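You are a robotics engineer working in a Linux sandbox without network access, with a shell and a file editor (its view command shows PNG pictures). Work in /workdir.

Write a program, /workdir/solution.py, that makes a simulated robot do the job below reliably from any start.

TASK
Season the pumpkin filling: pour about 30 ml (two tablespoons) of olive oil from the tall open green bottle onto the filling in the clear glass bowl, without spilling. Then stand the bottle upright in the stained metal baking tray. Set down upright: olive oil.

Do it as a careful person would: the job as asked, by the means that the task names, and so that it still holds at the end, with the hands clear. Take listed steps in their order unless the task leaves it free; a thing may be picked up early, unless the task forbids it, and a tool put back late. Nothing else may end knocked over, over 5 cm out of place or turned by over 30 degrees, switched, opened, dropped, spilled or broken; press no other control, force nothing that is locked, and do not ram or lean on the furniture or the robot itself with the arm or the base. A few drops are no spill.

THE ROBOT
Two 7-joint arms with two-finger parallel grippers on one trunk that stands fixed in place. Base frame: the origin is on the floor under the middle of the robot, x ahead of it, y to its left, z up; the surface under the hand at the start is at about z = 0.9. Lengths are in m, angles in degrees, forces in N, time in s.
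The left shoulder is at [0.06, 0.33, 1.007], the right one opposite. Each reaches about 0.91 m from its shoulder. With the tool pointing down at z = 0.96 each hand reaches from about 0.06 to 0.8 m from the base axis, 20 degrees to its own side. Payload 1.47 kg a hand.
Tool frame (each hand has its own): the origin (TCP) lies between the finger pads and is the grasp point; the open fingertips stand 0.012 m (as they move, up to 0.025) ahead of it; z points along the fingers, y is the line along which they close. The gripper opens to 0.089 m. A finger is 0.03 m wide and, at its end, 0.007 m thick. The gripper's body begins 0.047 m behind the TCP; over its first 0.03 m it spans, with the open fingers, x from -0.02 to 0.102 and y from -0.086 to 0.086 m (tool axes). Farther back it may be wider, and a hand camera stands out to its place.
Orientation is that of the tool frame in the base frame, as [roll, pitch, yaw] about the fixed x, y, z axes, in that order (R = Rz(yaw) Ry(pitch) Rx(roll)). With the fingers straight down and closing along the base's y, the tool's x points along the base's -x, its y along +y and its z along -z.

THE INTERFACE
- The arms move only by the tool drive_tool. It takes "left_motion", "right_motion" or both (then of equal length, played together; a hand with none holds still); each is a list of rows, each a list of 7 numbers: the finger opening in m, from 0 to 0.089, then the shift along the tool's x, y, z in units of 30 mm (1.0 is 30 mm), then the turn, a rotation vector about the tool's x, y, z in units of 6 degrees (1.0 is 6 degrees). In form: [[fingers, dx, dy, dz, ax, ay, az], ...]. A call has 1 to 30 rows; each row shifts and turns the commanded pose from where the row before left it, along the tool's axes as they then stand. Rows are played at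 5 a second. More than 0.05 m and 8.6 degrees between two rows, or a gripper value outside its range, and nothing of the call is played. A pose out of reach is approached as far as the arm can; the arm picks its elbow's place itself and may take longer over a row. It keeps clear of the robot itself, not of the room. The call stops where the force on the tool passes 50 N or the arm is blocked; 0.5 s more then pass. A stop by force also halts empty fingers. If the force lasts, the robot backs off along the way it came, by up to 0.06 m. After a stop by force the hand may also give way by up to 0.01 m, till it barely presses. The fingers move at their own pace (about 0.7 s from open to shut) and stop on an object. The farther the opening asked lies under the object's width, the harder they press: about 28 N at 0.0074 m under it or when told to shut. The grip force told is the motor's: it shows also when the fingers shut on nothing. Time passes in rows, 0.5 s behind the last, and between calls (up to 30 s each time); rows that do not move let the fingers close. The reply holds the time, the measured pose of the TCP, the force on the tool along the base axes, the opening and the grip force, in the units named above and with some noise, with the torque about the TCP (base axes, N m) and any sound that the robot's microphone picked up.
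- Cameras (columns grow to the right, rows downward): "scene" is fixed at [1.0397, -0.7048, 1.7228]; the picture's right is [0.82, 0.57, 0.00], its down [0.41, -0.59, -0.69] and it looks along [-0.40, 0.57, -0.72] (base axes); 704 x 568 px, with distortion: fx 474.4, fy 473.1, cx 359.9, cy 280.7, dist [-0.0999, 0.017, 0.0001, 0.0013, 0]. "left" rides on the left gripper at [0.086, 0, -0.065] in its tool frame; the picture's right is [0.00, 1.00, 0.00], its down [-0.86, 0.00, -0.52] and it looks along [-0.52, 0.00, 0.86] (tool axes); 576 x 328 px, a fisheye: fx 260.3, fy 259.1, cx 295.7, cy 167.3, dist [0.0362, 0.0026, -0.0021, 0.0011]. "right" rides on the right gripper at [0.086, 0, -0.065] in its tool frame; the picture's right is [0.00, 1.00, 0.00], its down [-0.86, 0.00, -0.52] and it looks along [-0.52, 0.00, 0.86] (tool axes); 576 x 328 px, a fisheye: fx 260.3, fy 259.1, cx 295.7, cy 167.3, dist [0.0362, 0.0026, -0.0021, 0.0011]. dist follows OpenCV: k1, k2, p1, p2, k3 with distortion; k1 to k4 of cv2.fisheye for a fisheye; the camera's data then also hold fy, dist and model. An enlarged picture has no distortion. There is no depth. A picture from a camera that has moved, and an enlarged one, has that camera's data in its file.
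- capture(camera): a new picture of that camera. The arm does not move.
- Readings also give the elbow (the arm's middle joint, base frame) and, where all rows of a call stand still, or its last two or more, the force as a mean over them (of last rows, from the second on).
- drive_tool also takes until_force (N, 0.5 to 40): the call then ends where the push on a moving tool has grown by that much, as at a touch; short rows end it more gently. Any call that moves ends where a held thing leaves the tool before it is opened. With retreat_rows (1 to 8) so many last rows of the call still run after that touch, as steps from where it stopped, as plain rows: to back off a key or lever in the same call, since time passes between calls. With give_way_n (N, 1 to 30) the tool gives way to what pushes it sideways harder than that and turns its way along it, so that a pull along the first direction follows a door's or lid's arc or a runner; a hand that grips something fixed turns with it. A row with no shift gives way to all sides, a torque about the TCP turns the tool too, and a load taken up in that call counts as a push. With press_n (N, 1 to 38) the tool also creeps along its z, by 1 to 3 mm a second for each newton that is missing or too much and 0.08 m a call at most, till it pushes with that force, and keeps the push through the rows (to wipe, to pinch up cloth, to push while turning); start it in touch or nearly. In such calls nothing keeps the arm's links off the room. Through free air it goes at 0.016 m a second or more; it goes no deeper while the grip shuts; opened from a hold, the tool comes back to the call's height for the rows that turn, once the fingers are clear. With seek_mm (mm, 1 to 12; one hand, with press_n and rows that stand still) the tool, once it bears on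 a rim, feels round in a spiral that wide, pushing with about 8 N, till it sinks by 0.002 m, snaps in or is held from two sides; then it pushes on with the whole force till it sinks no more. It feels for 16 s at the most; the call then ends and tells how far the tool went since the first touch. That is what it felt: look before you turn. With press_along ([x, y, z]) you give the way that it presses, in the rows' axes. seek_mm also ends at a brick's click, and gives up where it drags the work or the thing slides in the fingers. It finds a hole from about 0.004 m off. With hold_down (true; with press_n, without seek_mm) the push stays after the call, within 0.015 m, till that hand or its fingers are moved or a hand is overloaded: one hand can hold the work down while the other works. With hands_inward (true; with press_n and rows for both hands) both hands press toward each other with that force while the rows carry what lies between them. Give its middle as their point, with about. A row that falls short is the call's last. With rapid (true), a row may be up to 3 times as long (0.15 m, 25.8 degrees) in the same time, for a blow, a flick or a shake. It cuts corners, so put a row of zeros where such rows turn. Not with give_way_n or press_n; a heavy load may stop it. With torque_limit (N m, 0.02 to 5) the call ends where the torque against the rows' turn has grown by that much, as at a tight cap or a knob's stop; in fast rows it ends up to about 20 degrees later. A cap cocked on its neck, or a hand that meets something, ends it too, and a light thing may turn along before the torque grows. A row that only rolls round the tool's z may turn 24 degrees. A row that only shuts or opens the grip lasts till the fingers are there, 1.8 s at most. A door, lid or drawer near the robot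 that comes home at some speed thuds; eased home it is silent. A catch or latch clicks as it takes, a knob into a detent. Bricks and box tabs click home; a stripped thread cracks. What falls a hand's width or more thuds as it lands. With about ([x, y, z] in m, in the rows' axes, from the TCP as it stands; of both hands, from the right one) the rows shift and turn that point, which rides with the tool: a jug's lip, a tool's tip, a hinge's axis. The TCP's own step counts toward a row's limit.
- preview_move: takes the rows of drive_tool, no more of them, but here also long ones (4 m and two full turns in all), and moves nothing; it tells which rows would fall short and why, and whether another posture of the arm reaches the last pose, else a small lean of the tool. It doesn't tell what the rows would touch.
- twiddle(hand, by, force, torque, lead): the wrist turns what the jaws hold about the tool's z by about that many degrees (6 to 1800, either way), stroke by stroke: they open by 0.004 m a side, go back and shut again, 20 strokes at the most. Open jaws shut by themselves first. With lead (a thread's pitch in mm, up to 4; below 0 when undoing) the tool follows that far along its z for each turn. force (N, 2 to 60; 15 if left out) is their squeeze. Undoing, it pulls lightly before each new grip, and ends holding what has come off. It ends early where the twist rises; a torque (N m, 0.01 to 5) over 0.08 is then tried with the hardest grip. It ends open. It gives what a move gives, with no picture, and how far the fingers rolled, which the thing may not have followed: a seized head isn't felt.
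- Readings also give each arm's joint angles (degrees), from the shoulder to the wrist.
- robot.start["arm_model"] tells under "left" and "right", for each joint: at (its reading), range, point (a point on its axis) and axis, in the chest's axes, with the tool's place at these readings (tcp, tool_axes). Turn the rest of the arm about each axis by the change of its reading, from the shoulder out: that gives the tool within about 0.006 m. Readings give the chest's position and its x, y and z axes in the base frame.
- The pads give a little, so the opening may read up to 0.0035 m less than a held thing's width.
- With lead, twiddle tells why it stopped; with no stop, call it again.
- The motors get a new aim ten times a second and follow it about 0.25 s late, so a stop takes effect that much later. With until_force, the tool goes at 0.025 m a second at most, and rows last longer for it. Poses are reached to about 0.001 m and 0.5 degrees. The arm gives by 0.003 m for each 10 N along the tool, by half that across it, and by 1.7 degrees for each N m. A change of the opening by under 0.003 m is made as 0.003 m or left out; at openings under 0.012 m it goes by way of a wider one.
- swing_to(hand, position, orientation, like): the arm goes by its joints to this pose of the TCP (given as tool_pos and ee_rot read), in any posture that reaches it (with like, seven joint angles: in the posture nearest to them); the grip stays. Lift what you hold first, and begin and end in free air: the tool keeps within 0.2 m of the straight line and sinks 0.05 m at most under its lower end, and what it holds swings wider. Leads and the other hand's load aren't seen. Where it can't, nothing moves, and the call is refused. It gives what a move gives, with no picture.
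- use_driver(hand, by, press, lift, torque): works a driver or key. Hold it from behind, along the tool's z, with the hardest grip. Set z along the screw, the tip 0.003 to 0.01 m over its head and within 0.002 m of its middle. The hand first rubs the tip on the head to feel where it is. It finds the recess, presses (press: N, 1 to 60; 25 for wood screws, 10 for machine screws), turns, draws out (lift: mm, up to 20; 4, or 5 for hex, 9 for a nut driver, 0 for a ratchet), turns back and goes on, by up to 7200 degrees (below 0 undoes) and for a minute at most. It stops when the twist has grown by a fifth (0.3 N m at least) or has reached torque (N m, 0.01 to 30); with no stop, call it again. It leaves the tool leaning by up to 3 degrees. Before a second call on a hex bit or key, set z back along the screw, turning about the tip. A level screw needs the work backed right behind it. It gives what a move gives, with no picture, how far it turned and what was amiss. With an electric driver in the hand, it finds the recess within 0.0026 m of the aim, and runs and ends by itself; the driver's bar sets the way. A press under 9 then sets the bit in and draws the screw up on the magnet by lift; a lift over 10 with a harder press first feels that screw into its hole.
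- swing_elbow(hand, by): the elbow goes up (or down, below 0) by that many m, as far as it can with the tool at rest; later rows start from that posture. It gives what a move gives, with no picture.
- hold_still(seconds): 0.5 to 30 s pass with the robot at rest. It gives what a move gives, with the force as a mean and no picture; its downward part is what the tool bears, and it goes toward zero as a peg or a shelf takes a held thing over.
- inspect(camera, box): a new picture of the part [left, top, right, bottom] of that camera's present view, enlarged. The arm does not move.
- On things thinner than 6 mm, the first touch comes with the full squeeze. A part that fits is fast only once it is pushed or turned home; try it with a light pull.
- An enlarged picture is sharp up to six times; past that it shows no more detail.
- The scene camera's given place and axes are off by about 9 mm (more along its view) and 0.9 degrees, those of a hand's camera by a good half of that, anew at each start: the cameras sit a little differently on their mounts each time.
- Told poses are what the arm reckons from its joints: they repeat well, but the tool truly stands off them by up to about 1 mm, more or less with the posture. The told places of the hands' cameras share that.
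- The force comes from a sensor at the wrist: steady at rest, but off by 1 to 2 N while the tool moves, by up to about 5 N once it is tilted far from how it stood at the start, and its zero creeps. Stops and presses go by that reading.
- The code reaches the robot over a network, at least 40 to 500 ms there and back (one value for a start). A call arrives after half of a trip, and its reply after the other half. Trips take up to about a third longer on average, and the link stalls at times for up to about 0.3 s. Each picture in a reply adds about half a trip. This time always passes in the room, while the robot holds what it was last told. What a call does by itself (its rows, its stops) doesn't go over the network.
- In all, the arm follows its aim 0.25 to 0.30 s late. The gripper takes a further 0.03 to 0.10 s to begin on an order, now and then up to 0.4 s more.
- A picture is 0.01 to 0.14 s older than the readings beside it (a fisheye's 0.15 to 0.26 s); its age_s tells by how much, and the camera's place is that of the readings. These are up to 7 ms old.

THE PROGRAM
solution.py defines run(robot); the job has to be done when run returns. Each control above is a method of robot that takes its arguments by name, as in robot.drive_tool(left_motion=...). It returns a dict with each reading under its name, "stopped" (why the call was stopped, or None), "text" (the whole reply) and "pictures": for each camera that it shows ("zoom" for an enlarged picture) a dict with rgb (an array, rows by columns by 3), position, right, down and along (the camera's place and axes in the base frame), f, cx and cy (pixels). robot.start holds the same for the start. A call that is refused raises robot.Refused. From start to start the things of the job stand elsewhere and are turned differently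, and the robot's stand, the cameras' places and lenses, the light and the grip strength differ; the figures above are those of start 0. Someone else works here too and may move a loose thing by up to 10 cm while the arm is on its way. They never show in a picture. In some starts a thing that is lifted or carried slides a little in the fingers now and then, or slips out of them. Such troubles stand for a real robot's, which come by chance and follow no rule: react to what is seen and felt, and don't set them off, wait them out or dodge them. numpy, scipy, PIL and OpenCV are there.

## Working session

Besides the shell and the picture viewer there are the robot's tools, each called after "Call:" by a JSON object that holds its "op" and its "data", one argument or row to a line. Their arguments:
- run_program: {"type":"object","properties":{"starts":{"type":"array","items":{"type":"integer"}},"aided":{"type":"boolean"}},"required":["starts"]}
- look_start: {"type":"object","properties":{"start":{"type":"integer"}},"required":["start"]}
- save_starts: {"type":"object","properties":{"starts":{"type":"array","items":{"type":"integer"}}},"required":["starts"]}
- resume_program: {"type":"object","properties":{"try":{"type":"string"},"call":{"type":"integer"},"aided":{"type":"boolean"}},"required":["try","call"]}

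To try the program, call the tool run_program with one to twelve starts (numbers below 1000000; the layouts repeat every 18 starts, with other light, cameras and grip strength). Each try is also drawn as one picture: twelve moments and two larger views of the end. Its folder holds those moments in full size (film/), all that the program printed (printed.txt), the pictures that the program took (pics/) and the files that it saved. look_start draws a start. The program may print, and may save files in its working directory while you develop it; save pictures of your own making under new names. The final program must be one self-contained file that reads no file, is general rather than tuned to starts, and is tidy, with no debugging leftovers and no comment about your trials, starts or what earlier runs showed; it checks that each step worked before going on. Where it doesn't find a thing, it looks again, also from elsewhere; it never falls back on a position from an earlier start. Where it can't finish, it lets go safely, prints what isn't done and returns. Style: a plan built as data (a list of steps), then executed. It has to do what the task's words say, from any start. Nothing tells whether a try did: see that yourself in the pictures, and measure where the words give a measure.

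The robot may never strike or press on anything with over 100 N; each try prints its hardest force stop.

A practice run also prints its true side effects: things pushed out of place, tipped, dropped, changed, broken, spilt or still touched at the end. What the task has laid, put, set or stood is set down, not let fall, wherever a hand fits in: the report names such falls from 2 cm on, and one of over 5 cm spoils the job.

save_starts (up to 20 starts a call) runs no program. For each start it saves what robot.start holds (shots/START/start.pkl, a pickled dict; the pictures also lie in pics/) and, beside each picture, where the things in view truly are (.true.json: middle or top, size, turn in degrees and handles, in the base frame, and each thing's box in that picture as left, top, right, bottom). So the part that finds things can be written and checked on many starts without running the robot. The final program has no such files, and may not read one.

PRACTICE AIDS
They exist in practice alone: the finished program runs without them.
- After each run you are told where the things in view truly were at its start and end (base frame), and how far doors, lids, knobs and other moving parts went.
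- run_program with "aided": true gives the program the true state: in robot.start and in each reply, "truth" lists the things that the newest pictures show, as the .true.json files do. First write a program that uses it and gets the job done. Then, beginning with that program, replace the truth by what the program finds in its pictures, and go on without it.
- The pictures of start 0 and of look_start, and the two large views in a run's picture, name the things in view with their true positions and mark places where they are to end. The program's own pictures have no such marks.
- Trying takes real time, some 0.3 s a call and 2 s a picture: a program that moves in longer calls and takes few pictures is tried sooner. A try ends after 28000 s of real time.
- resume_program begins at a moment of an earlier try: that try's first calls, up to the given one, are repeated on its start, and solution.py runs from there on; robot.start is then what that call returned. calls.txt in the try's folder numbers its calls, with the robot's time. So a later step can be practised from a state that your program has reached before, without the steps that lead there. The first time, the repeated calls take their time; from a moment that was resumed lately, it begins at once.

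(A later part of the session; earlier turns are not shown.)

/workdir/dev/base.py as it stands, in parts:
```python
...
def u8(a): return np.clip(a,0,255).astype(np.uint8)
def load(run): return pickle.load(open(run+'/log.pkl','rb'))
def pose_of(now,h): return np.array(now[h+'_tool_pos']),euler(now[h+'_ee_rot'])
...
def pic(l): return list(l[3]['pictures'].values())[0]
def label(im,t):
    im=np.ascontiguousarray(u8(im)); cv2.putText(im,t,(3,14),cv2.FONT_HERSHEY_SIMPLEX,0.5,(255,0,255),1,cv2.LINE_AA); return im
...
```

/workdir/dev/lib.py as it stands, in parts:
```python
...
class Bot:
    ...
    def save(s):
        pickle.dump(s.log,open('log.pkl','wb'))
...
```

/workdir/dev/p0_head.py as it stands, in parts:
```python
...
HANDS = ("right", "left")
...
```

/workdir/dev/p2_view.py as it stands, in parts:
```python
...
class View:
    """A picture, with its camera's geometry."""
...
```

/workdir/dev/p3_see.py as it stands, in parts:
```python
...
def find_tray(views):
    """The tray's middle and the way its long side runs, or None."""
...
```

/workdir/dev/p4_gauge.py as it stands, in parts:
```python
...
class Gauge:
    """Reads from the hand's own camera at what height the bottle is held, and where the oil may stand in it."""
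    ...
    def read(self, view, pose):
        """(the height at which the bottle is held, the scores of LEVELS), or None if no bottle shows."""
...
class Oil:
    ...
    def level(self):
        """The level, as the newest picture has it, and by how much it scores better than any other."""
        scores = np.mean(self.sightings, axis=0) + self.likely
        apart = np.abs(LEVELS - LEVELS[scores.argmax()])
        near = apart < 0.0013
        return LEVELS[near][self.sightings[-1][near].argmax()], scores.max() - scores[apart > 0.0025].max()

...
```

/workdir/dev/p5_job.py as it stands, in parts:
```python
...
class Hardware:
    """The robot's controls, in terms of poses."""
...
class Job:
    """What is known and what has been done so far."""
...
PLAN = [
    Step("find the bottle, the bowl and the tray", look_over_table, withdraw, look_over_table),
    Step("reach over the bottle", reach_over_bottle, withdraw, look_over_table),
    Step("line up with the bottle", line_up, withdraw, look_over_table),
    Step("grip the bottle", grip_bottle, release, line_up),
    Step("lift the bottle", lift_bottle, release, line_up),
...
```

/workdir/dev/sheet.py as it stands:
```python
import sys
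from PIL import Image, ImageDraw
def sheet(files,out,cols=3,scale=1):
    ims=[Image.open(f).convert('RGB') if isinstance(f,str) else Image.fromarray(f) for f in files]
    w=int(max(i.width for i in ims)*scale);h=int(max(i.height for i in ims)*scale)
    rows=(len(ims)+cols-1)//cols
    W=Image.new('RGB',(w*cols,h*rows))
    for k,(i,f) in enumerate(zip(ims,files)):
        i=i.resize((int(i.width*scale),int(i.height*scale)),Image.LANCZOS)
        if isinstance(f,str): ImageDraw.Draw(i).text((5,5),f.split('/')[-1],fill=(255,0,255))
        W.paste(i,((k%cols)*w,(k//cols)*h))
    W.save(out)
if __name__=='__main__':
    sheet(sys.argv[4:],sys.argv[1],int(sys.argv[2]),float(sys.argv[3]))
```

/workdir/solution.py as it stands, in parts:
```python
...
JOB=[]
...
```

```bash
cd /workdir/dev; cat p5_job.py
```

```text
# ---------------------------------------------------------------- the robot's controls

class Hardware:
    """The robot's controls, in terms of poses."""

    def __init__(self, robot):
        self.robot, self.now = robot, dict(robot.start)
        self.models = {hand: ArmModel(robot.start, hand) for hand in HANDS}
        self.openings = dict.fromkeys(HANDS, OPEN)
        self.mounts = {hand: Mount(robot.start["pictures"][hand]) for hand in HANDS}

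    def call(self, control, **arguments):
        try:
            reply = getattr(self.robot, control)(**arguments)
        except self.robot.Refused as refusal:
            raise Trouble(f"{control} was refused: {refusal}") from refusal
        self.now.update(reply)
        return reply

    def pose(self, hand):
        angles = self.now[f"{hand}_ee_rot"]
        return np.array(self.now[f"{hand}_tool_pos"]), Rotation.from_euler("xyz", angles, degrees=True).as_matrix()

    def joints(self, hand):
        return np.radians(self.now[f"{hand}_joint angles"])

    def balls(self, hand):
        return self.models[hand].balls(self.joints(hand))

    def drive(self, hand, poses, **options):
        """Drive through poses, one a row. Gives the reason if it was stopped."""
        rows = [[self.openings[hand], *(a[1].T @ (b[0] - a[0]) / ROW_SHIFT).tolist(),
                 *(a[1].T @ turn_between(a[1], b[1]) / ROW_TURN).tolist()]
                for a, b in zip([self.pose(hand)] + poses, poses)]
        for first in range(0, len(rows), ROWS_A_CALL):
            reply = self.call("drive_tool", **{f"{hand}_motion": rows[first:first + ROWS_A_CALL]}, **options)
            if reply["stopped"]:
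                return reply["stopped"]
        return None

    def follow(self, hand, poses):
        """Drive through poses in free air, and make sure that the hand arrived."""
        stopped = self.drive(hand, poses)
        if stopped or not alike(self.pose(hand), poses[-1], 0.008, 3.0):
            raise Trouble(f"the {hand} hand did not arrive ({stopped or 'out of reach'})")

    def move(self, hand, goals, step=0.025, angle=6.0):
        self.follow(hand, through(self.pose(hand), goals, step=step, angle=angle))

    def swing(self, hand, goal):
        """Go straight to a set of joint angles, in stages that are too short to stray."""
        start = self.joints(hand)
        stages = int(np.abs(goal - start).max() / np.radians(60)) + 1
        for joints in np.linspace(start, goal, stages + 1)[1:]:
            tcp, axes = self.models[hand].forward(joints)[:2]
            with warnings.catch_warnings():
                warnings.simplefilter("ignore")  # Level hands lie at the roll-pitch-yaw singularity.
                angles = Rotation.from_matrix(axes).as_euler("xyz", degrees=True)
            reply = self.call("swing_to", hand=hand, position=tcp.tolist(), orientation=angles.tolist(),
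                              like=np.degrees(joints).tolist())
            if reply["stopped"]:
                raise Trouble(f"the {hand} arm was stopped ({reply['stopped']})")

    def fingers(self, hand, opening):
        """Open or shut the fingers. Gives the gap that is left between them."""
        self.openings[hand] = opening
        self.drive(hand, [self.pose(hand)])
        return self.now[f"{hand}_finger_gap"]

    def upward_force(self, hand):
        return self.call("hold_still", seconds=0.6)[f"{hand}_mean force"][2]

    def view(self, camera, picture):
        view = View(picture)
        if camera in HANDS:
            view.eye += self.pose(camera)[1] @ self.mounts[camera].offset
        return view

    def look(self, camera):
        picture = self.call("capture", camera=camera)["pictures"][camera]
        if camera in HANDS and self.openings[camera] == OPEN:
            self.mounts[camera].learn(picture, self.pose(camera))
        return self.view(camera, picture)

    def zoom(self, camera, view, point, radius):
        """An enlarged picture of a ball-shaped place, from a camera that has not moved since it took view."""
        middle = view.project(point)
        half = view.focal[0] * radius / np.linalg.norm(point - view.eye)
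        box = np.concatenate([np.clip(middle - half, 0, view.size - 20), np.clip(middle + half, 20, view.size)])
        reply = self.call("inspect", camera=camera, box=[int(edge) for edge in box])
        return self.view(camera, reply["pictures"]["zoom"])


# ---------------------------------------------------------------- the job

class Job:
    """What is known and what has been done so far."""

    def __init__(self, robot):
        self.arms = Hardware(robot)
        self.bottle = self.bowl = self.tray = None
        self.watching = {}
        self.grasp = self.gauge = self.station = None
        self.hand_is = "away"
        self.label_ahead = False
        self.tare = 0.0
        self.held_at = GRIP_HEIGHT
        self.trail = []
        self.oil = Oil()
        self.poured = 0.0
        self.pulses = 0

    @property
    def hand(self):
        return self.grasp.hand

    @property
    def idle(self):
        return HANDS[1 - HANDS.index(self.hand)]

    @property
    def pose(self):
        return self.arms.pose(self.hand)

    def arm(self, **things):
        """The working arm's model, what it has to keep clear of, and its joints."""
        room = Room(self.arms.balls(self.idle), self.bowl, **things)
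        return self.arms.models[self.hand], room, self.arms.joints(self.hand)

    def has_poured(self):
        return self.poured > POUR_ML - POUR_SLACK


def look_over_table(job):
    """Find the three things with all cameras; if one is missing, look again from other places."""
    arms = job.arms
    for eye, target in WATCH_POSTS:
        for hand, side in zip(HANDS, (-1, 1)):
            (tcp, axes), post = arms.pose(hand), watch_pose(np.multiply(eye, (1, side, 1)), target)
            arms.move(hand, [(at(0.3 * tcp + 0.7 * post[0], WATCH_HEIGHT), axes), post])
            job.watching[hand] = arms.joints(hand)
        views = [arms.look(camera) for camera in CAMERAS]
        bottle, bowl, tray = spot_bottle(views), find_bowl(views), find_tray(views)
        if bottle is not None:
            closer = [arms.zoom(hand, view, at(bottle.xy, TABLE_Z + 0.11), 0.16) for hand, view in zip(HANDS, views[1:])]
            bottle = fit_bottle(closer, bottle, 0.03)
        missing = [name for name, thing in (("bottle", bottle), ("bowl", bowl), ("tray", tray)) if thing is None]
        if not missing:
            job.bottle, job.bowl, job.tray = face_clear_side(closer, bottle), bowl, tray
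            return
    raise Trouble(f"no {' and no '.join(missing)} in sight")


def faces_label(bottle, azimuth):
    return abs(wrap(azimuth - bottle.yaw, 180)) > 45


def reach_over_bottle(job):
    """Choose the arm and the side, best one where the oil shows through clear glass, and go above it."""
    joints = {hand: job.arms.joints(hand) for hand in HANDS}
    grasp = plan_grasp(job.arms.models, joints, job.bottle.xy, job.bottle.yaw, job.bowl, job.tray,
                       lambda option: 0.45 if faces_label(job.bottle, option.azimuth) else 1.0)
    if grasp is None:
        raise Trouble("neither arm has room to take the bottle")
    job.grasp, job.hand_is = grasp, "above"
    job.arms.swing(job.hand, grasp.hover)


def line_up(job):
    """Bring the open hand square behind the bottle, looking anew after every larger move."""
    grasp = job.grasp
    for _ in range(5):
        bottle, here = fit_bottle([job.arms.look(job.hand)], job.bottle, 0.12), job.pose
        if bottle is None or np.linalg.norm(bottle.xy - job.bottle.xy) > BOTTLE_MOVED:
            raise Trouble("the bottle is no longer where it was")
        azimuth = azimuth_of(here[1]) + wrap(bottle.yaw + grasp.skew - azimuth_of(here[1]), 90)
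        hover, near, around = grasp_poses(bottle.xy, azimuth, grasp.standoff)
        route = [hover, near] if job.hand_is == "above" else [near]
        model, room, joints = job.arm(bottle=bottle.xy)
        least, joints = rehearse(model, room, joints, through(here, route))
        if min(least, rehearse_entry(model, room, joints, near, around)[0]) <= 0:
            raise Trouble("the bottle stands awkwardly for this grasp")
        job.bottle, job.label_ahead, job.hand_is = bottle, faces_label(bottle, azimuth), "behind"
        job.arms.move(job.hand, route)
        if alike(here, near, 0.015, 6.0):
            return
    raise Trouble("the bottle does not stay in one place")


def grip_bottle(job):
    arms, (tcp, axes) = job.arms, job.pose
    job.hand_is = "around"
    arms.move(job.hand, [(tcp + job.grasp.standoff * axes[:, 2], axes)], step=0.015)
    job.tare = arms.upward_force(job.hand)
    gap = arms.fingers(job.hand, SHUT)
    if not 2 * BOTTLE_HALF - 0.006 < gap < 2 * BOTTLE_HALF + 0.012:
        raise Trouble(f"the fingers shut to {1000 * gap:.0f} mm, which is not the bottle's width")
    job.gauge = Gauge(arms.look(job.hand), job.pose)
    job.held_at = job.gauge.first_held_at


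def bears_bottle(job):
    return job.tare - job.arms.upward_force(job.hand) > LEAST_WEIGHT


def check_hold(job, slide_limit=np.inf):
    """Feel and see how the upright bottle hangs in the fingers, and note what shows of the oil. Gives the view."""
    borne = bears_bottle(job)
    view = job.arms.look(job.hand)
    reading = job.gauge.read(view, job.pose)
    if reading is not None:
        job.held_at = reading[0]
        job.oil.sightings.append(reading[1])
    if not borne or reading is None:
        raise Trouble("the bottle has slipped from the grip")
    if job.held_at > GRIP_HEIGHT + slide_limit:
        raise Trouble(f"the bottle has slid {1000 * (job.held_at - GRIP_HEIGHT):.0f} mm down in the fingers")
    return view


def carry(job, route):
    """Take the upright bottle along a level route, just over the things on the table."""
    height = TABLE_Z + CARRY_GAP + job.held_at
    job.arms.move(job.hand, [(at(place, height), axes) for place, axes in [job.pose] + route], step=0.02, angle=5)


def lift_bottle(job):
    job.hand_is, job.trail = "holding", [job.pose]
    tcp, axes = job.pose
    job.arms.move(job.hand, [(tcp + CARRY_GAP * UP, axes)], step=0.01)
    check_hold(job, LIFT_SLIDE)


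def look_at_bowl(job):
    """Check the hold, and give where the bowl is now, or None if it is hidden."""
    views = [check_hold(job, CARRY_SLIDE)] + [job.arms.look(camera) for camera in ("scene", job.idle)]
    return find_bowl(views, job.bowl)


def carry_to_bowl(job):
    """Carry the bottle beside the bowl in short legs, and take a new way if the bowl has been moved."""
    route = None
    for _ in range(12):
        bowl = look_at_bowl(job)
        if bowl is not None and np.linalg.norm(bowl - job.bowl) > BOWL_MOVED:
            job.bowl, route = bowl, None
        if route is None:
            plan = plan_pour(*job.arm(held_at=job.held_at), job.tray)
            if plan is None:
                raise Trouble("there is no room to pour with this grasp")
            route, job.station = through(job.pose, plan[1], step=0.02, angle=10), plan[2:]
        if not route:
            if bowl is None:
                raise Trouble("the bowl is not to be seen")
            job.bowl = bowl
            return
        leg, route = route[:10], route[10:]
        job.trail += leg
        carry(job, leg)
    raise Trouble("the bowl does not stay in one place")


def tip_bottle(job, tilt):
    """Tip the bottle over the bowl for a moment and right it again."""
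    def poses(tilts):
        return [pour_pose(job.bowl, *job.station, angle, job.held_at) for angle in tilts]

    try:
        job.arms.move(job.hand, poses([0]))
        job.arms.follow(job.hand, poses([*np.linspace(0, tilt - 11, 15)[1:], tilt - 7]))
        job.arms.follow(job.hand, poses([tilt - 3] + [tilt] * (1 + DWELL_ROWS) + [tilt - 3, *np.linspace(tilt - 8, 0, 15)]))
    finally:
        left = np.degrees(np.arccos(min(job.pose[1][2, 0], 1.0)))
        if left > 3:
            job.arms.follow(job.hand, poses(np.linspace(left, 0, 16)[1:]))


def read_level(job):
    """The oil's level; where it is in doubt, the bottle is raised to see it against another background."""
    for _ in range(2):
        if job.oil.level()[1] > 0.08:
            break
        tcp, axes = job.pose
        job.arms.move(job.hand, [(tcp + 0.02 * UP, axes)], step=0.01)
        check_hold(job)
    level = job.oil.level()[0]
    job.oil.first = job.oil.first or level
    job.poured = (job.oil.first - level) * ML_PER_M
    return level


def pour(job):
    """Pour in short goes, reading the oil's level after each, until the amount is right."""
    oil, level = job.oil, read_level(job)
    while not job.has_poured():
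        if job.pulses >= MOST_PULSES:
            raise Trouble("the oil does not come out as it should")
        wanted = (POUR_ML - job.poured) * (1.0 if job.pulses else FIRST_SHARE)
        tilt = oil.tilt_for(level, wanted)
        oil.expect(level, wanted)
        job.pulses += 1
        tip_bottle(job, tilt)
        check_hold(job)
        before, level = level, read_level(job)
        oil.onset_error += np.clip(tilt - oil.tilt_for(before, (before - level) * ML_PER_M), -0.7, 0.7)
        print(f"Tipped to {tilt:.1f} degrees: {job.poured:.0f} ml poured so far.")
        if not job.has_poured():
            bowl = look_at_bowl(job)
            if bowl is None or np.linalg.norm(bowl - job.bowl) > BOWL_MOVED:
                carry_to_bowl(job)
            else:
                job.bowl = bowl


def look_at_tray(job):
    views = [job.arms.look(camera) for camera in ("scene", job.idle)]
    tray = find_tray(views + [check_hold(job)])
    job.tray = tray or job.tray
    return tray


def carry_to_tray(job):
    if look_at_tray(job) is None:
        raise Trouble("the tray is not to be seen")
    for _ in range(4):
        plan = plan_set_down(*job.arm(held_at=job.held_at), job.tray)
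        if plan is None:
            raise Trouble("the tray is out of reach with this grasp")
        job.trail += plan[1]
        carry(job, plan[1])
        look_at_tray(job)
        if well_inside(job.tray, job.pose[0], 0.08):
            return
    raise Trouble("the tray does not stay in one place")


def lower_bottle(job):
    """Lower the bottle, the last of the way very slowly, until what lies under it takes its weight."""
    for depth in (0.008, 0.02):
        tcp, axes = job.pose
        standing = TABLE_Z + job.held_at
        close, lowest = (at(tcp, min(tcp[2], standing + 0.01)), axes), (at(tcp, standing - depth), axes)
        job.arms.drive(job.hand, line((tcp, axes), close, step=0.005) + line(close, lowest, step=0.0015), until_force=4)
        if not bears_bottle(job):
            return
    raise Trouble("nothing takes the bottle's weight")


def set_down(job):
    """Lower the bottle, and make sure that it is the tray's floor that it has met."""
    lower_bottle(job)
    tcp, axes = job.pose
    reading = job.gauge.read(job.arms.look(job.hand), job.pose)
    if reading is not None and tcp[2] - reading[0] > TRAY_FLOOR + 0.01:
        job.held_at = reading[0]
        carry(job, [])
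        raise Trouble("the bottle has met something higher than the tray's floor")


def let_go(job):
    """Open the fingers and draw them back from the standing bottle."""
    if job.arms.fingers(job.hand, OPEN) < OPEN - 0.01:
        raise Trouble("the fingers do not open")
    job.hand_is, (tcp, axes) = "around", job.pose
    job.bottle = Bottle(tcp[:2], azimuth_of(axes) + 90 * job.label_ahead)
    job.arms.move(job.hand, [(tcp - job.grasp.standoff * axes[:, 2], axes)], step=0.015)
    job.hand_is = "behind"


def check_result(job):
    views = [job.arms.look(camera) for camera in (job.hand, "scene", job.idle)]
    bottle, tray = fit_bottle(views[:1], job.bottle, 0.03), find_tray(views) or job.tray
    if bottle is None or not well_inside(tray, bottle.xy, 0.045):
        raise Trouble("the bottle is not seen standing in the tray")


def rise(job):
    """Take the empty hand up and away from the bottle, as far as there is room."""
    tcp, axes = job.pose
    model, room, joints = job.arm()
    way = line(job.pose, grasp_poses(tcp + job.grasp.standoff * axes[:, 2], azimuth_of(axes), job.grasp.standoff)[0])
    while way and rehearse(model, room, joints, way, -0.3)[0] <= -0.3:
        way.pop()
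    job.hand_is = "above"
    if way:
        job.arms.follow(job.hand, way)


def release(job):
    """Stand a held bottle back where it was taken from, and get the fingers off it."""
    if job.hand_is == "holding" and bears_bottle(job):
        if len(job.trail) > 1:
            carry(job, job.trail[-2::-1])
            job.trail = job.trail[:1]
        lower_bottle(job)
    if job.hand_is in ("holding", "around"):
        let_go(job)


def withdraw(job):
    """Take the working arm back to where it watches the table from."""
    release(job)
    if job.hand_is == "behind":
        rise(job)
    if job.hand_is == "above":
        job.arms.swing(job.hand, job.watching[job.hand])
        job.hand_is = "away"


@dataclass(frozen=True)
class Step:
    """One step of the plan. If it fails, remedy is run and the plan goes on from the step resume."""
    name: str
    action: object
    remedy: object
    resume: object
    needless: object = None


PLAN = [
    Step("find the bottle, the bowl and the tray", look_over_table, withdraw, look_over_table),
    Step("reach over the bottle", reach_over_bottle, withdraw, look_over_table),
    Step("line up with the bottle", line_up, withdraw, look_over_table),
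    Step("grip the bottle", grip_bottle, release, line_up),
    Step("lift the bottle", lift_bottle, release, line_up),
    Step("carry the bottle to the bowl", carry_to_bowl, release, line_up, Job.has_poured),
    Step("pour the oil onto the filling", pour, release, line_up, Job.has_poured),
    Step("carry the bottle to the tray", carry_to_tray, release, line_up),
    Step("set the bottle down in the tray", set_down, release, line_up),
    Step("let go of the bottle", let_go, release, check_result),
    Step("see that the bottle stands in the tray", check_result, withdraw, look_over_table),
    Step("take the hand clear", rise, release, check_result),
]


def run(robot):
    job, index, setbacks = Job(robot), 0, 0
    while index < len(PLAN) and setbacks <= MOST_SETBACKS:
        step = PLAN[index]
        try:
            if not (step.needless and step.needless(job)):
                step.action(job)
            index += 1
        except Trouble as trouble:
            print(f"Could not {step.name}: {trouble}.")
            setbacks += 1
            try:
                step.remedy(job)
            except Trouble as further:
                print(f"Could not recover: {further}.")
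                break
            index = [other.action for other in PLAN].index(step.resume)
    if index < len(PLAN):
        print("Not done: " + "; ".join(step.name for step in PLAN[index:]) + ".")
    else:
        print(f"Done: about {job.poured:.0f} ml poured, and the bottle stands in the tray.")
```

```bash
cd /workdir/dev; cat > aid2.py <<'EOF'


# ================= practice logging
import pickle, inspect as _I
LOG=[]; TRUTH={}; JOB=[]; MODE={}
_call=Hardware.call
def _logged(self,control,**a):
    r=_call(self,control,**a)
    tag=[f.function for f in _I.stack(0) if f.function in {s.action.__name__ for s in PLAN}|{'release','withdraw','tip_bottle','extra','read_level','scan'}]
    for t in r.get('truth',[]) or []:
        old=TRUTH.get(t['name']); TRUTH[t['name']]=t
        k='centre' if 'centre' in t else 'top'
        if t['name'] in ('olive oil bottle','glass mixing bowl','baking tray') and old and np.linalg.norm(np.subtract(t[k],old[k])[:2])>0.008 and not (t['name'].startswith('olive') and (JOB[0].hand_is=='holding' or 'let_go' in tag or 'check_result' in tag)):
            print('MOVED',t['name'],old[k],t[k],tag,self.now['time'])
    j=JOB[0]
    LOG.append((control,tag,a,r,{k:v for k,v in self.now.items() if k not in('pictures','text')},dict(TRUTH),j.grasp and j.hand,
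                dict(held_at=j.held_at,label=j.label_ahead,bowl=j.bowl,tray=j.tray,bottle=j.bottle and (j.bottle.xy,j.bottle.yaw),station=j.station,poured=j.poured,first=j.oil.first,
                     mounts={h:self.mounts[h].offset.copy() for h in HANDS},first_eye=j.gauge and j.gauge.first_eye,first_held=j.gauge and j.gauge.first_held_at)))
    return r
Hardware.call=_logged
_init=Job.__init__
def _jinit(self,robot):
    _init(self,robot); JOB.append(self)
    for t in robot.start.get('truth',[]) or []: TRUTH[t['name']]=t
Job.__init__=_jinit
_rl=read_level
def read_level(job):
    l=_rl(job); print(f'L {1000*l:.1f} m {job.oil.level()[1]:.2f} n {len(job.oil.sightings)} held {1000*job.held_at:.0f}'+(' label' if job.label_ahead else '')); return l
_run=run
def run(robot):
    try: _run(robot)
    finally:
        print('t',JOB[0].arms.now['time'],JOB[0].grasp and JOB[0].hand)
        pickle.dump(LOG,open('log.pkl','wb'))
EOF
cat > build.sh <<'EOF'
#!/bin/bash
cd /workdir/dev; cat p0_head.py p1_plan.py p2_view.py p3_see.py p4_gauge.py p5_job.py "$@" > /workdir/solution.py; python -m pyflakes /workdir/solution.py 2>/dev/null; python -c "import ast;ast.parse(open('/workdir/solution.py').read())" && wc -l /workdir/solution.py
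EOF
chmod +x build.sh; ./build.sh aid2.py; python - <<'EOF'
import pickle
L=pickle.load(open('/workdir/runs/006_start18/log.pkl','rb'))
for l in L:
    if l[0]=='hold_still': print(l[3]['text']); print(l[3].keys()); break
print(L[-1][5]['olive oil bottle'], L[-1][5]['glass mixing bowl'])
EOF
df -h /workdir | tail -1; du -sh /workdir/runs
```

```text
1295 /workdir/solution.py
time: 25.0
left_tool_pos: [0.2728, 0.3737, 1.2853]
left_ee_rot: [-178.8, -81.8, -65.3]
left_wrist_force: [-0.1, -0.2, -0.6]
left_mean force: [-0.04, -0.16, -0.53]
left_moment: [-0.04, -0.03, 0.05]
left_finger_gap: 0.0888
left_grip_force: 0.1
left_joint angles: [1.2, -59.2, -40.1, 131.1, 48.2, 93.7, -81.5]
left_elbow: [-0.17, 0.369, 1.192]
right_tool_pos: [0.4392, 0.0945, 1.0243]
right_ee_rot: [77.2, -89.6, 140.7]
right_wrist_force: [-0.4, -0.1, -0.3]
right_mean force: [-0.29, -0.08, -0.29]
right_moment: [0.02, -0.05, 0.01]
right_finger_gap: 0.0888
right_grip_force: 0.1
right_joint angles: [78.6, -3.0, -25.4, 141.1, -159.9, 50.6, 165.2]
right_elbow: [0.088, -0.3031, 1.3019]
chest position: [-0.0001, -0.0001, 1.0068]
chest axes: [[1.0, 0.0, 0.0], [0.0, 1.0, 0.0], [0.0, 0.0, 1.0]]
dict_keys(['stopped', 'text', 'time', 'left_tool_pos', 'left_ee_rot', 'left_wrist_force', 'left_mean force', 'left_moment', 'left_finger_gap', 'left_grip_force', 'left_joint angles', 'left_elbow', 'right_tool_pos', 'right_ee_rot', 'right_wrist_force', 'right_mean force', 'right_moment', 'right_finger_gap', 'right_grip_force', 'right_joint angles', 'right_elbow', 'chest position', 'chest axes', 'truth', 'pictures'])
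{'name': 'olive oil bottle', 'centre': [0.745, -0.103, 1.089], 'size': [0.062, 0.062, 0.288], 'yaw': -1.0, 'tilt': 0, 'foot_top_z': [0.945, 1.233]} {'name': 'glass mixing bowl', 'centre': [0.753, 0.102, 0.951], 'size': [0.226, 0.226, 0.101], 'yaw': -90.0, 'tilt': 0, 'foot_top_z': [0.9, 1.001]}
/dev/vda        252G  2.2G   80G   3% /
487M	/workdir/runs
```

Call:
{"op": "run_program", "data": {
  "starts": [36,45,33,34],
  "aided": true
}}

```text
start 36: the program ran to its end; ended at 113 s after 69 calls; force stops 0; side effects: oil bottle is still touched; picture: runs/007_start36/film.png
truly, at the start (base frame, m): olive oil bottle middle [0.439, 0.095, 1.044], turned 38.0 degrees; glass mixing bowl middle [0.753, 0.102, 0.951], turned -90.0 degrees; baking tray top [0.739, -0.26, 0.902], turned -89.0 degrees; lid middle [0.45, -0.3, 0.91], turned -90.0 degrees
truly, at the end (base frame, m): olive oil bottle middle [0.439, 0.095, 1.044], turned 35.0 degrees; glass mixing bowl middle [0.753, 0.102, 0.951], turned -90.0 degrees; baking tray top [0.739, -0.26, 0.902], turned -89.0 degrees; pumpkin filling middle [0.748, 0.101, 0.932]; lid middle [0.45, -0.3, 0.91], turned -90.0 degrees
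L 160.5 m 0.25 n 4 held 126
L 153.5 m 0.24 n 1 held 126
Tipped to 86.6 degrees: 20 ml poured so far.
L 149.0 m 0.38 n 1 held 126
Tipped to 86.3 degrees: 33 ml poured so far.
Could not set the bottle down in the tray: nothing takes the bottle's weight.
Could not recover: nothing takes the bottle's weight.
Not done: set the bottle down in the tray; let go of the bottle; see that the bottle stands in the tray; take the hand clear.
t 113.2 right

start 45: the program ran to its end; ended at 116 s after 60 calls; force stops 0; side effects: none; picture: runs/007_start45/film.png
truly, at the start (base frame, m): olive oil bottle middle [0.472, -0.309, 1.044], turned -104.0 degrees; glass mixing bowl middle [0.703, 0.052, 0.951], turned -90.0 degrees; baking tray top [0.689, -0.31, 0.902], turned -89.0 degrees
truly, at the end (base frame, m): olive oil bottle middle [0.684, -0.25, 1.046], turned -63.0 degrees; glass mixing bowl middle [0.703, 0.052, 0.951], turned -90.0 degrees; baking tray top [0.689, -0.31, 0.902], turned -89.0 degrees; pumpkin filling middle [0.698, 0.051, 0.932]; stained baking tray middle [0.689, -0.31, 0.912], turned -89.0 degrees; lid middle [0.4, -0.35, 0.91], turned -90.0 degrees
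truly, parts that move: right table drawer slides from 0 (shut) to 360 (open) mm: 0 at the start, 0 to 0 on the way, 0 at the end; left table drawer slides from 0 (shut) to 360 (open) mm: 0 at the start, 0 to 0 on the way, 0 at the end
L 129.3 m 0.13 n 4 held 126
L 119.5 m 0.21 n 1 held 126
Tipped to 89.0 degrees: 28 ml poured so far.
Done: about 28 ml poured, and the bottle stands in the tray.
t 115.8 left

start 33: the program ran to its end; ended at 118 s after 64 calls; force stops 0; side effects: oil bottle is still touched; picture: runs/007_start33/film.png
truly, at the start (base frame, m): olive oil bottle middle [0.274, 0.033, 1.044], turned 32.0 degrees; glass mixing bowl middle [0.603, 0.056, 0.951], turned -4.0 degrees; baking tray top [0.689, -0.31, 0.902], turned -89.0 degrees; lid middle [0.4, -0.35, 0.91], turned -90.0 degrees; pumpkin filling middle [0.603, 0.052, 0.932]
truly, at the end (base frame, m): olive oil bottle middle [0.275, 0.035, 1.044], turned 31.0 degrees; glass mixing bowl middle [0.603, 0.056, 0.951], turned -4.0 degrees; baking tray top [0.689, -0.31, 0.902], turned -89.0 degrees; pumpkin filling middle [0.603, 0.052, 0.932]; lid middle [0.4, -0.35, 0.91], turned -90.0 degrees
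L 174.8 m 0.44 n 3 held 125 label
L 166.0 m 0.29 n 1 held 125 label
Tipped to 85.5 degrees: 25 ml poured so far.
L 164.8 m 0.21 n 1 held 125 label
Tipped to 84.3 degrees: 29 ml poured so far.
Could not set the bottle down in the tray: nothing takes the bottle's weight.
Could not recover: nothing takes the bottle's weight.
Not done: set the bottle down in the tray; let go of the bottle; see that the bottle stands in the tray; take the hand clear.
t 117.7 right

start 34: the program ran to its end; ended at 104 s after 64 calls; force stops 0; side effects: oil bottle is still touched; picture: runs/007_start34/film.png
truly, at the start (base frame, m): olive oil bottle middle [0.255, -0.14, 1.044], turned -157.0 degrees; glass mixing bowl middle [0.702, 0.052, 0.951], turned -90.0 degrees; baking tray top [0.689, -0.31, 0.902], turned -89.0 degrees; lid middle [0.4, -0.35, 0.91], turned -90.0 degrees
truly, at the end (base frame, m): olive oil bottle middle [0.255, -0.139, 1.044], turned -158.0 degrees; glass mixing bowl middle [0.702, 0.052, 0.951], turned -90.0 degrees; baking tray top [0.689, -0.31, 0.902], turned -89.0 degrees; lid middle [0.4, -0.35, 0.91], turned -90.0 degrees
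L 162.0 m 0.17 n 4 held 125 label
L 154.8 m 0.07 n 3 held 125 label
Tipped to 86.5 degrees: 21 ml poured so far.
L 149.3 m 0.30 n 1 held 125 label
Tipped to 86.1 degrees: 36 ml poured so far.
Could not carry the bottle to the tray: the tray is not to be seen.
Could not recover: nothing takes the bottle's weight.
Not done: carry the bottle to the tray; set the bottle down in the tray; let go of the bottle; see that the bottle stands in the tray; take the hand clear.
t 104.2 right
```

```bash
cd /workdir/dev; cat > show.py <<'EOF'
exec(open('base.py').read())
run=sys.argv[1]; L=load('/workdir/runs/'+run); tags=sys.argv[2:]
for i,l in enumerate(L):
    if tags and not set(tags)&set(l[1]): continue
    h=l[6]; now=l[4]
    if h is None: print(i,l[0],l[1]); continue
    print(i,l[0],l[1][:2],l[2].get('camera',''),'t',now['time'],now[h+'_tool_pos'],'F',now[h+'_wrist_force'],l[3].get(h+'_mean force',''),'gap',now[h+'_finger_gap'],l[3].get('stopped'),len(l[2].get(h+'_motion',[])) or '', (l[5].get('olive oil bottle') or {}).get('foot_top_z') if l[0]=='capture' else '')
EOF
python show.py 007_start36 grip_bottle lift_bottle carry_to_tray set_down release;  python show.py 007_start45 grip_bottle lift_bottle set_down let_go; python show.py 007_start34 grip_bottle lift_bottle carry_to_tray release
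```

```text
15 drive_tool ['grip_bottle']  t 30.2 [0.4402, 0.0952, 1.0258] F [0.0, -1.2, 0.1]  gap 0.0888 None 7 
16 hold_still ['grip_bottle']  t 31.4 [0.4402, 0.0952, 1.0258] F [0.1, -1.2, -0.1] [-0.1, -1.35, 0.08] gap 0.0888 None  
17 drive_tool ['grip_bottle']  t 33.2 [0.4402, 0.0955, 1.0261] F [-0.8, 0.6, 0.0] [-0.38, -0.07, 0.01] gap 0.0628 None 1 
18 capture ['grip_bottle'] right t 33.2 [0.4402, 0.0955, 1.0261] F [-0.8, 0.6, 0.0]  gap 0.0628 None  [0.9, 1.188]
19 drive_tool ['lift_bottle']  t 35.3 [0.4409, 0.0952, 1.0704] F [0.3, -1.7, -7.4]  gap 0.0628 None 5 
20 hold_still ['lift_bottle']  t 36.5 [0.4408, 0.0954, 1.0704] F [0.1, -1.3, -7.7] [0.02, -1.48, -7.44] gap 0.0628 None  
21 capture ['lift_bottle'] right t 36.5 [0.4408, 0.0954, 1.0704] F [0.1, -1.3, -7.7]  gap 0.0628 None  [0.944, 1.232]
50 capture ['carry_to_tray'] scene t 79.0 [0.7261, -0.0996, 1.0703] F [-0.1, -1.1, -7.2]  gap 0.0615 None  [0.944, 1.232]
51 capture ['carry_to_tray'] left t 79.0 [0.7261, -0.0996, 1.0703] F [-0.1, -1.1, -7.2]  gap 0.0615 None  [0.944, 1.232]
52 hold_still ['carry_to_tray']  t 81.5 [0.726, -0.0996, 1.0703] F [0.0, -1.4, -7.3] [0.08, -1.29, -7.33] gap 0.0615 None  
53 capture ['carry_to_tray'] right t 81.5 [0.726, -0.0996, 1.0703] F [0.0, -1.4, -7.3]  gap 0.0615 None  [0.944, 1.232]
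54 drive_tool ['carry_to_tray']  t 85.6 [0.7354, -0.2649, 1.0704] F [0.4, -0.9, -7.9]  gap 0.0615 None 10 
55 capture ['carry_to_tray'] scene t 85.6 [0.7354, -0.2649, 1.0704] F [0.4, -0.9, -7.9]  gap 0.0615 None  [0.944, 1.233]
56 capture ['carry_to_tray'] left t 85.6 [0.7354, -0.2649, 1.0704] F [0.4, -0.9, -7.9]  gap 0.0615 None  [0.944, 1.233]
57 hold_still ['carry_to_tray']  t 87.4 [0.7353, -0.2648, 1.0705] F [0.4, -1.2, -7.8] [0.5, -1.14, -7.7] gap 0.0615 None  
58 capture ['carry_to_tray'] right t 87.4 [0.7353, -0.2648, 1.0705] F [0.4, -1.2, -7.8]  gap 0.0615 None  [0.944, 1.233]
59 drive_tool ['set_down']  t 93.2 [0.7354, -0.2652, 1.0277] F [-0.3, -1.2, -4.3]  gap 0.0615 stopped in row 18 (right hand): the force on the tool changed by as much as was asked; the commanded pose now lies on the row's line, as far along as the tool got 20 
60 hold_still ['set_down']  t 94.4 [0.7354, -0.2652, 1.0277] F [0.0, -1.2, -5.0] [-0.11, -1.1, -4.78] gap 0.0615 None  
61 drive_tool ['set_down']  t 95.9 [0.7355, -0.2652, 1.0276] F [0.1, -1.0, -3.4]  gap 0.0615 stopped in row 5 (right hand): the force on the tool changed by as much as was asked; the commanded pose now lies on the row's line, as far along as the tool got 15 
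62 hold_still ['set_down']  t 97.1 [0.7356, -0.2652, 1.0277] F [0.2, -1.3, -4.6] [0.15, -1.08, -4.16] gap 0.0615 None  
63 hold_still ['release']  t 98.4 [0.7356, -0.2652, 1.0277] F [0.1, -1.1, -5.2] [0.14, -1.08, -5.07] gap 0.0615 None  
64 drive_tool ['release']  t 105.1 [0.4406, 0.0958, 1.0734] F [0.0, -1.1, -6.8]  gap 0.0615 None 30 
65 drive_tool ['release']  t 109.3 [0.4397, 0.0966, 1.0263] F [0.5, -1.0, -5.4]  gap 0.0615 stopped in row 18 (right hand): the force on the tool changed by as much as was asked; the commanded pose now lies on the row's line, as far along as the tool got 21 
66 hold_still ['release']  t 110.5 [0.4397, 0.0966, 1.0263] F [0.5, -0.7, -5.5] [0.47, -0.78, -5.45] gap 0.0615 None  
67 drive_tool ['release']  t 112.0 [0.4397, 0.0967, 1.0263] F [0.4, -1.0, -3.8]  gap 0.0615 stopped in row 4 (right hand): the force on the tool changed by as much as was asked; the commanded pose now lies on the row's line, as far along as the tool got 14 
68 hold_still ['release']  t 113.2 [0.4397, 0.0967, 1.0263] F [0.1, -0.9, -4.4] [0.22, -0.92, -4.14] gap 0.0615 None  
14 drive_tool ['grip_bottle']  t 35.9 [0.4742, -0.3096, 1.0258] F [-0.5, 0.4, -0.2]  gap 0.0888 None 7 
15 hold_still ['grip_bottle']  t 37.4 [0.4743, -0.3094, 1.0257] F [-0.6, 0.5, -0.5] [-0.67, 0.53, -0.42] gap 0.0888 None  
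16 drive_tool ['grip_bottle']  t 38.9 [0.4733, -0.3094, 1.0257] F [-1.2, 0.8, -0.3] [-1.11, 0.74, -0.32] gap 0.0613 None 1 
17 capture ['grip_bottle'] left t 38.9 [0.4733, -0.3094, 1.0257] F [-1.2, 0.8, -0.3]  gap 0.0613 None  [0.9, 1.188]
18 drive_tool ['lift_bottle']  t 41.8 [0.474, -0.3088, 1.0703] F [-0.5, 0.0, -6.8]  gap 0.0613 None 5 
19 hold_still ['lift_bottle']  t 43.4 [0.4741, -0.3087, 1.0701] F [-0.8, 0.2, -7.0] [-0.62, 0.17, -6.86] gap 0.0613 None  
20 capture ['lift_bottle'] left t 43.4 [0.4741, -0.3087, 1.0701] F [-0.8, 0.2, -7.0]  gap 0.0613 None  [0.944, 1.233]
49 drive_tool ['set_down']  t 98.1 [0.6839, -0.2494, 1.0274] F [-0.2, 0.5, -3.6]  gap 0.0613 stopped in row 18 (left hand): the force on the tool changed by as much as was asked; the commanded pose now lies on the row's line, as far along as the tool got 21 
50 hold_still ['set_down']  t 99.7 [0.6839, -0.2494, 1.0274] F [-0.5, 0.6, -4.4] [-0.44, 0.63, -4.22] gap 0.0613 None  
51 drive_tool ['set_down']  t 101.7 [0.684, -0.2494, 1.0274] F [-0.3, 0.6, -2.1]  gap 0.0613 stopped in row 5 (left hand): the force on the tool changed by as much as was asked; the commanded pose now lies on the row's line, as far along as the tool got 16 
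52 hold_still ['set_down']  t 103.2 [0.684, -0.2494, 1.0274] F [-0.7, 0.9, -3.4] [-0.47, 0.73, -3.22] gap 0.0613 None  
53 capture ['set_down'] left t 103.2 [0.684, -0.2494, 1.0274] F [-0.7, 0.9, -3.4]  gap 0.0613 None  [0.902, 1.19]
54 drive_tool ['let_go']  t 106.6 [0.6831, -0.25, 1.0265] F [-0.4, 1.1, -0.2] [-0.79, 1.02, -0.81] gap 0.0888 None 1 
55 drive_tool ['let_go']  t 109.2 [0.6369, -0.1614, 1.0262] F [-0.4, 0.8, 0.0]  gap 0.0888 None 7 
13 drive_tool ['grip_bottle']  t 28.1 [0.2553, -0.1393, 1.025] F [-0.8, -0.2, 0.8]  gap 0.0888 None 7 
14 hold_still ['grip_bottle']  t 29.4 [0.2556, -0.1395, 1.025] F [-1.0, 0.0, 0.8] [-0.96, 0.14, 0.75] gap 0.0888 None  
15 drive_tool ['grip_bottle']  t 31.2 [0.2551, -0.1396, 1.0251] F [-1.9, 0.1, 1.0] [-1.89, 0.11, 0.98] gap 0.0612 None 1 
16 capture ['grip_bottle'] right t 31.2 [0.2551, -0.1396, 1.0251] F [-1.9, 0.1, 1.0]  gap 0.0612 None  [0.9, 1.188]
17 drive_tool ['lift_bottle']  t 33.5 [0.2554, -0.1391, 1.0703] F [-0.9, 0.1, -6.3]  gap 0.0612 None 5 
18 hold_still ['lift_bottle']  t 34.9 [0.2555, -0.1391, 1.0702] F [-1.0, 0.1, -6.3] [-1.0, 0.26, -6.41] gap 0.0612 None  
19 capture ['lift_bottle'] right t 34.9 [0.2555, -0.1391, 1.0702] F [-1.0, 0.1, -6.3]  gap 0.0612 None  [0.945, 1.233]
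54 capture ['carry_to_tray'] scene t 85.8 [0.5154, -0.0283, 1.0705] F [-0.9, 0.1, -5.6]  gap 0.0612 None  [0.945, 1.234]
55 capture ['carry_to_tray'] left t 85.8 [0.5154, -0.0283, 1.0705] F [-0.9, 0.1, -5.6]  gap 0.0612 None  [0.945, 1.234]
56 hold_still ['carry_to_tray']  t 88.9 [0.5154, -0.0283, 1.0705] F [-0.8, 0.4, -5.8] [-0.97, 0.34, -5.76] gap 0.0612 None  
57 capture ['carry_to_tray'] right t 88.9 [0.5154, -0.0283, 1.0705] F [-0.8, 0.4, -5.8]  gap 0.0612 None  [0.945, 1.234]
58 hold_still ['release']  t 92.0 [0.5154, -0.0284, 1.0705] F [-1.0, 0.3, -5.9] [-0.99, 0.32, -5.76] gap 0.0612 None  
59 drive_tool ['release']  t 95.9 [0.2554, -0.1383, 1.07] F [-0.6, 0.3, -5.7]  gap 0.0612 None 16 
60 drive_tool ['release']  t 100.0 [0.2547, -0.1391, 1.0253] F [-0.7, 0.6, -4.5]  gap 0.0612 stopped in row 17 (right hand): the force on the tool changed by as much as was asked; the commanded pose now lies on the row's line, as far along as the tool got 20 
61 hold_still ['release']  t 101.3 [0.2547, -0.1391, 1.0254] F [-0.8, 0.6, -5.3] [-0.79, 0.47, -5.2] gap 0.0612 None  
62 drive_tool ['release']  t 102.8 [0.2546, -0.1392, 1.0253] F [-0.9, 0.6, -4.8]  gap 0.0612 stopped in row 4 (right hand): the force on the tool changed by as much as was asked; the commanded pose now lies on the row's line, as far along as the tool got 15 
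63 hold_still ['release']  t 104.2 [0.2546, -0.1393, 1.0254] F [-1.0, 0.5, -5.3] [-0.87, 0.46, -5.25] gap 0.0612 None  
```

View /workdir/runs/007_start45/film.png

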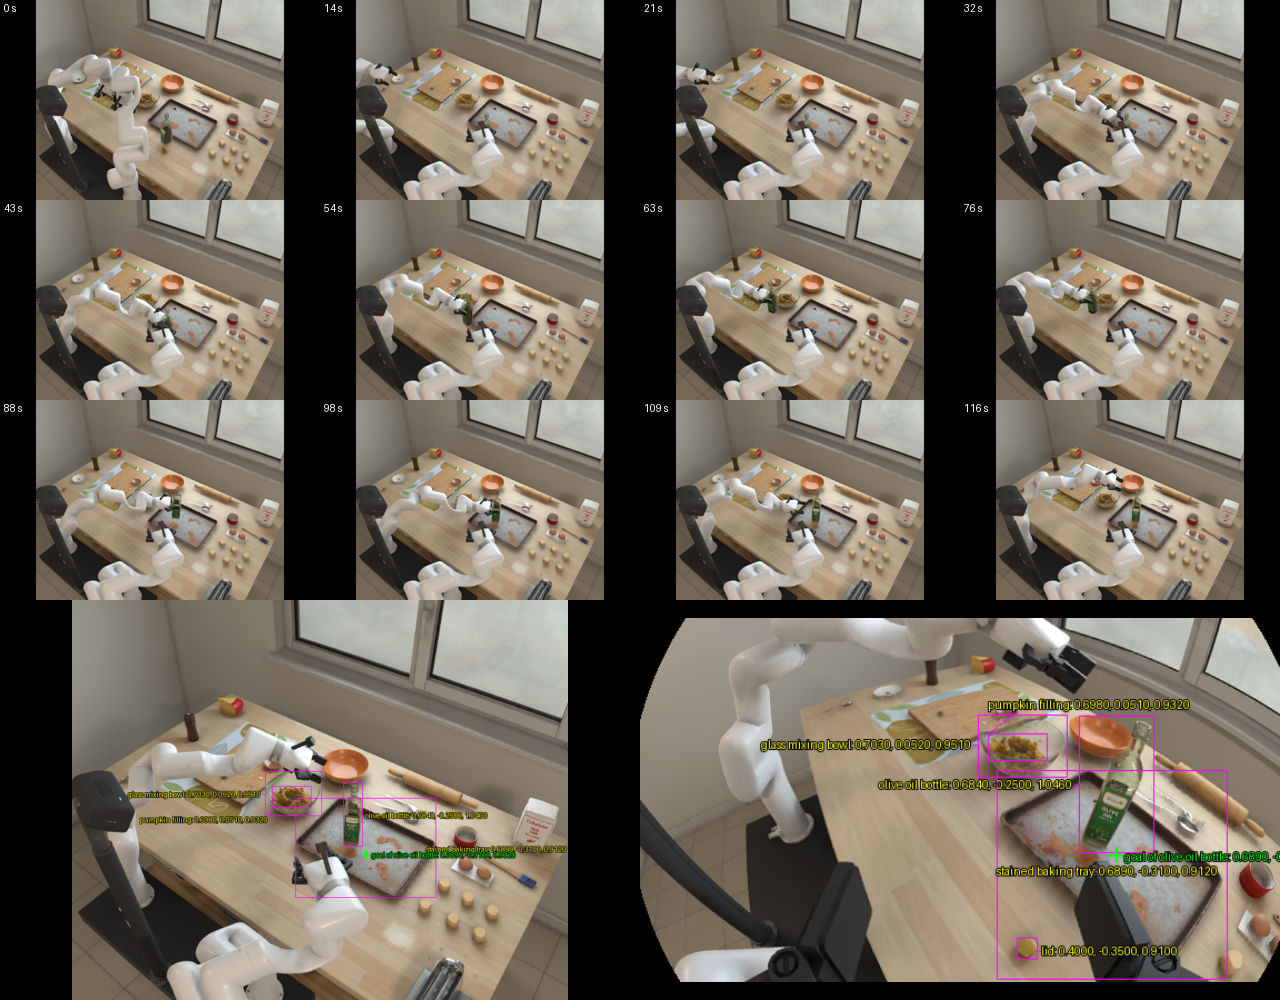

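```bash
cd /workdir/dev; cat >> base.py <<'EOF'
def view2(l):
    v=View(pic(l)); c=l[2]['camera']
    if c!='scene': v.eye=v.eye+pose_of(l[4],c)[1]@l[7]['mounts'][c]
    return v
def held_views(L):
    return [(i,l) for i,l in enumerate(L) if l[0]=='capture' and l[2]['camera']==l[6] and l[4][l[6]+'_finger_gap']<0.08]
def gauge_of(L,i):
    g=Gauge.__new__(Gauge); st=L[min(i+1,len(L)-1)][7]; g.first_eye,g.first_held_at=st['first_eye'],st['first_held']; return g
EOF
cat > v1.py <<'EOF'
exec(open('base.py').read())
ims=[]
for run in sys.argv[1:]:
    L=load('/workdir/runs/'+run); row=[]
    hv=held_views(L)
    last=None
    for i,l in hv:
        if 'pour' in l[1] and 'look_at_bowl' not in l[1] or (L[i+3][1][:1]==['tip_bottle'] and 'pour' not in l[1]) if i+3<len(L) else False:
            v=view2(l); pose=pose_of(l[4],l[6]); g=gauge_of(L,i); r=g.read(v,pose)
            im=cv2.resize(v.rgb[40:300,170:430]*1.3,None,fx=1.5,fy=1.5,interpolation=cv2.INTER_CUBIC)
            row.append(label(im,f'{run} #{i} L{1000*LEVELS[r[1].argmax()]:.1f}'))
    ims.append(row[:4])
W=max(len(r) for r in ims)
Image.fromarray(np.vstack([np.hstack(r+[0*r[0]]*(W-len(r))) for r in ims])).save('/tmp/v1.png')
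EOF
python v1.py 007_start34 007_start33 007_start36; python - <<'EOF'
import os; os.chdir('/workdir/dev')
exec(open('base.py').read())
L=load('/workdir/runs/007_start34')
vs=[view2(L[i]) for i in (54,55,57)]
print(find_tray(vs),DEBUG[-1], [ (find_tray([v]),DEBUG[-1]) for v in vs])
sheet
Image.fromarray(np.hstack([u8(cv2.resize(v.rgb,(int(v.size[0]*400/v.size[1]),400))) for v in vs])).save('/tmp/v2.png')
EOF
```

```text
None 0.22 [((array([ 0.615, -0.405]), 0), np.float32(0.3269815)), ((array([ 0.67 , -0.275]), 92), np.float32(0.36619532)), (None, 0.22)]
```

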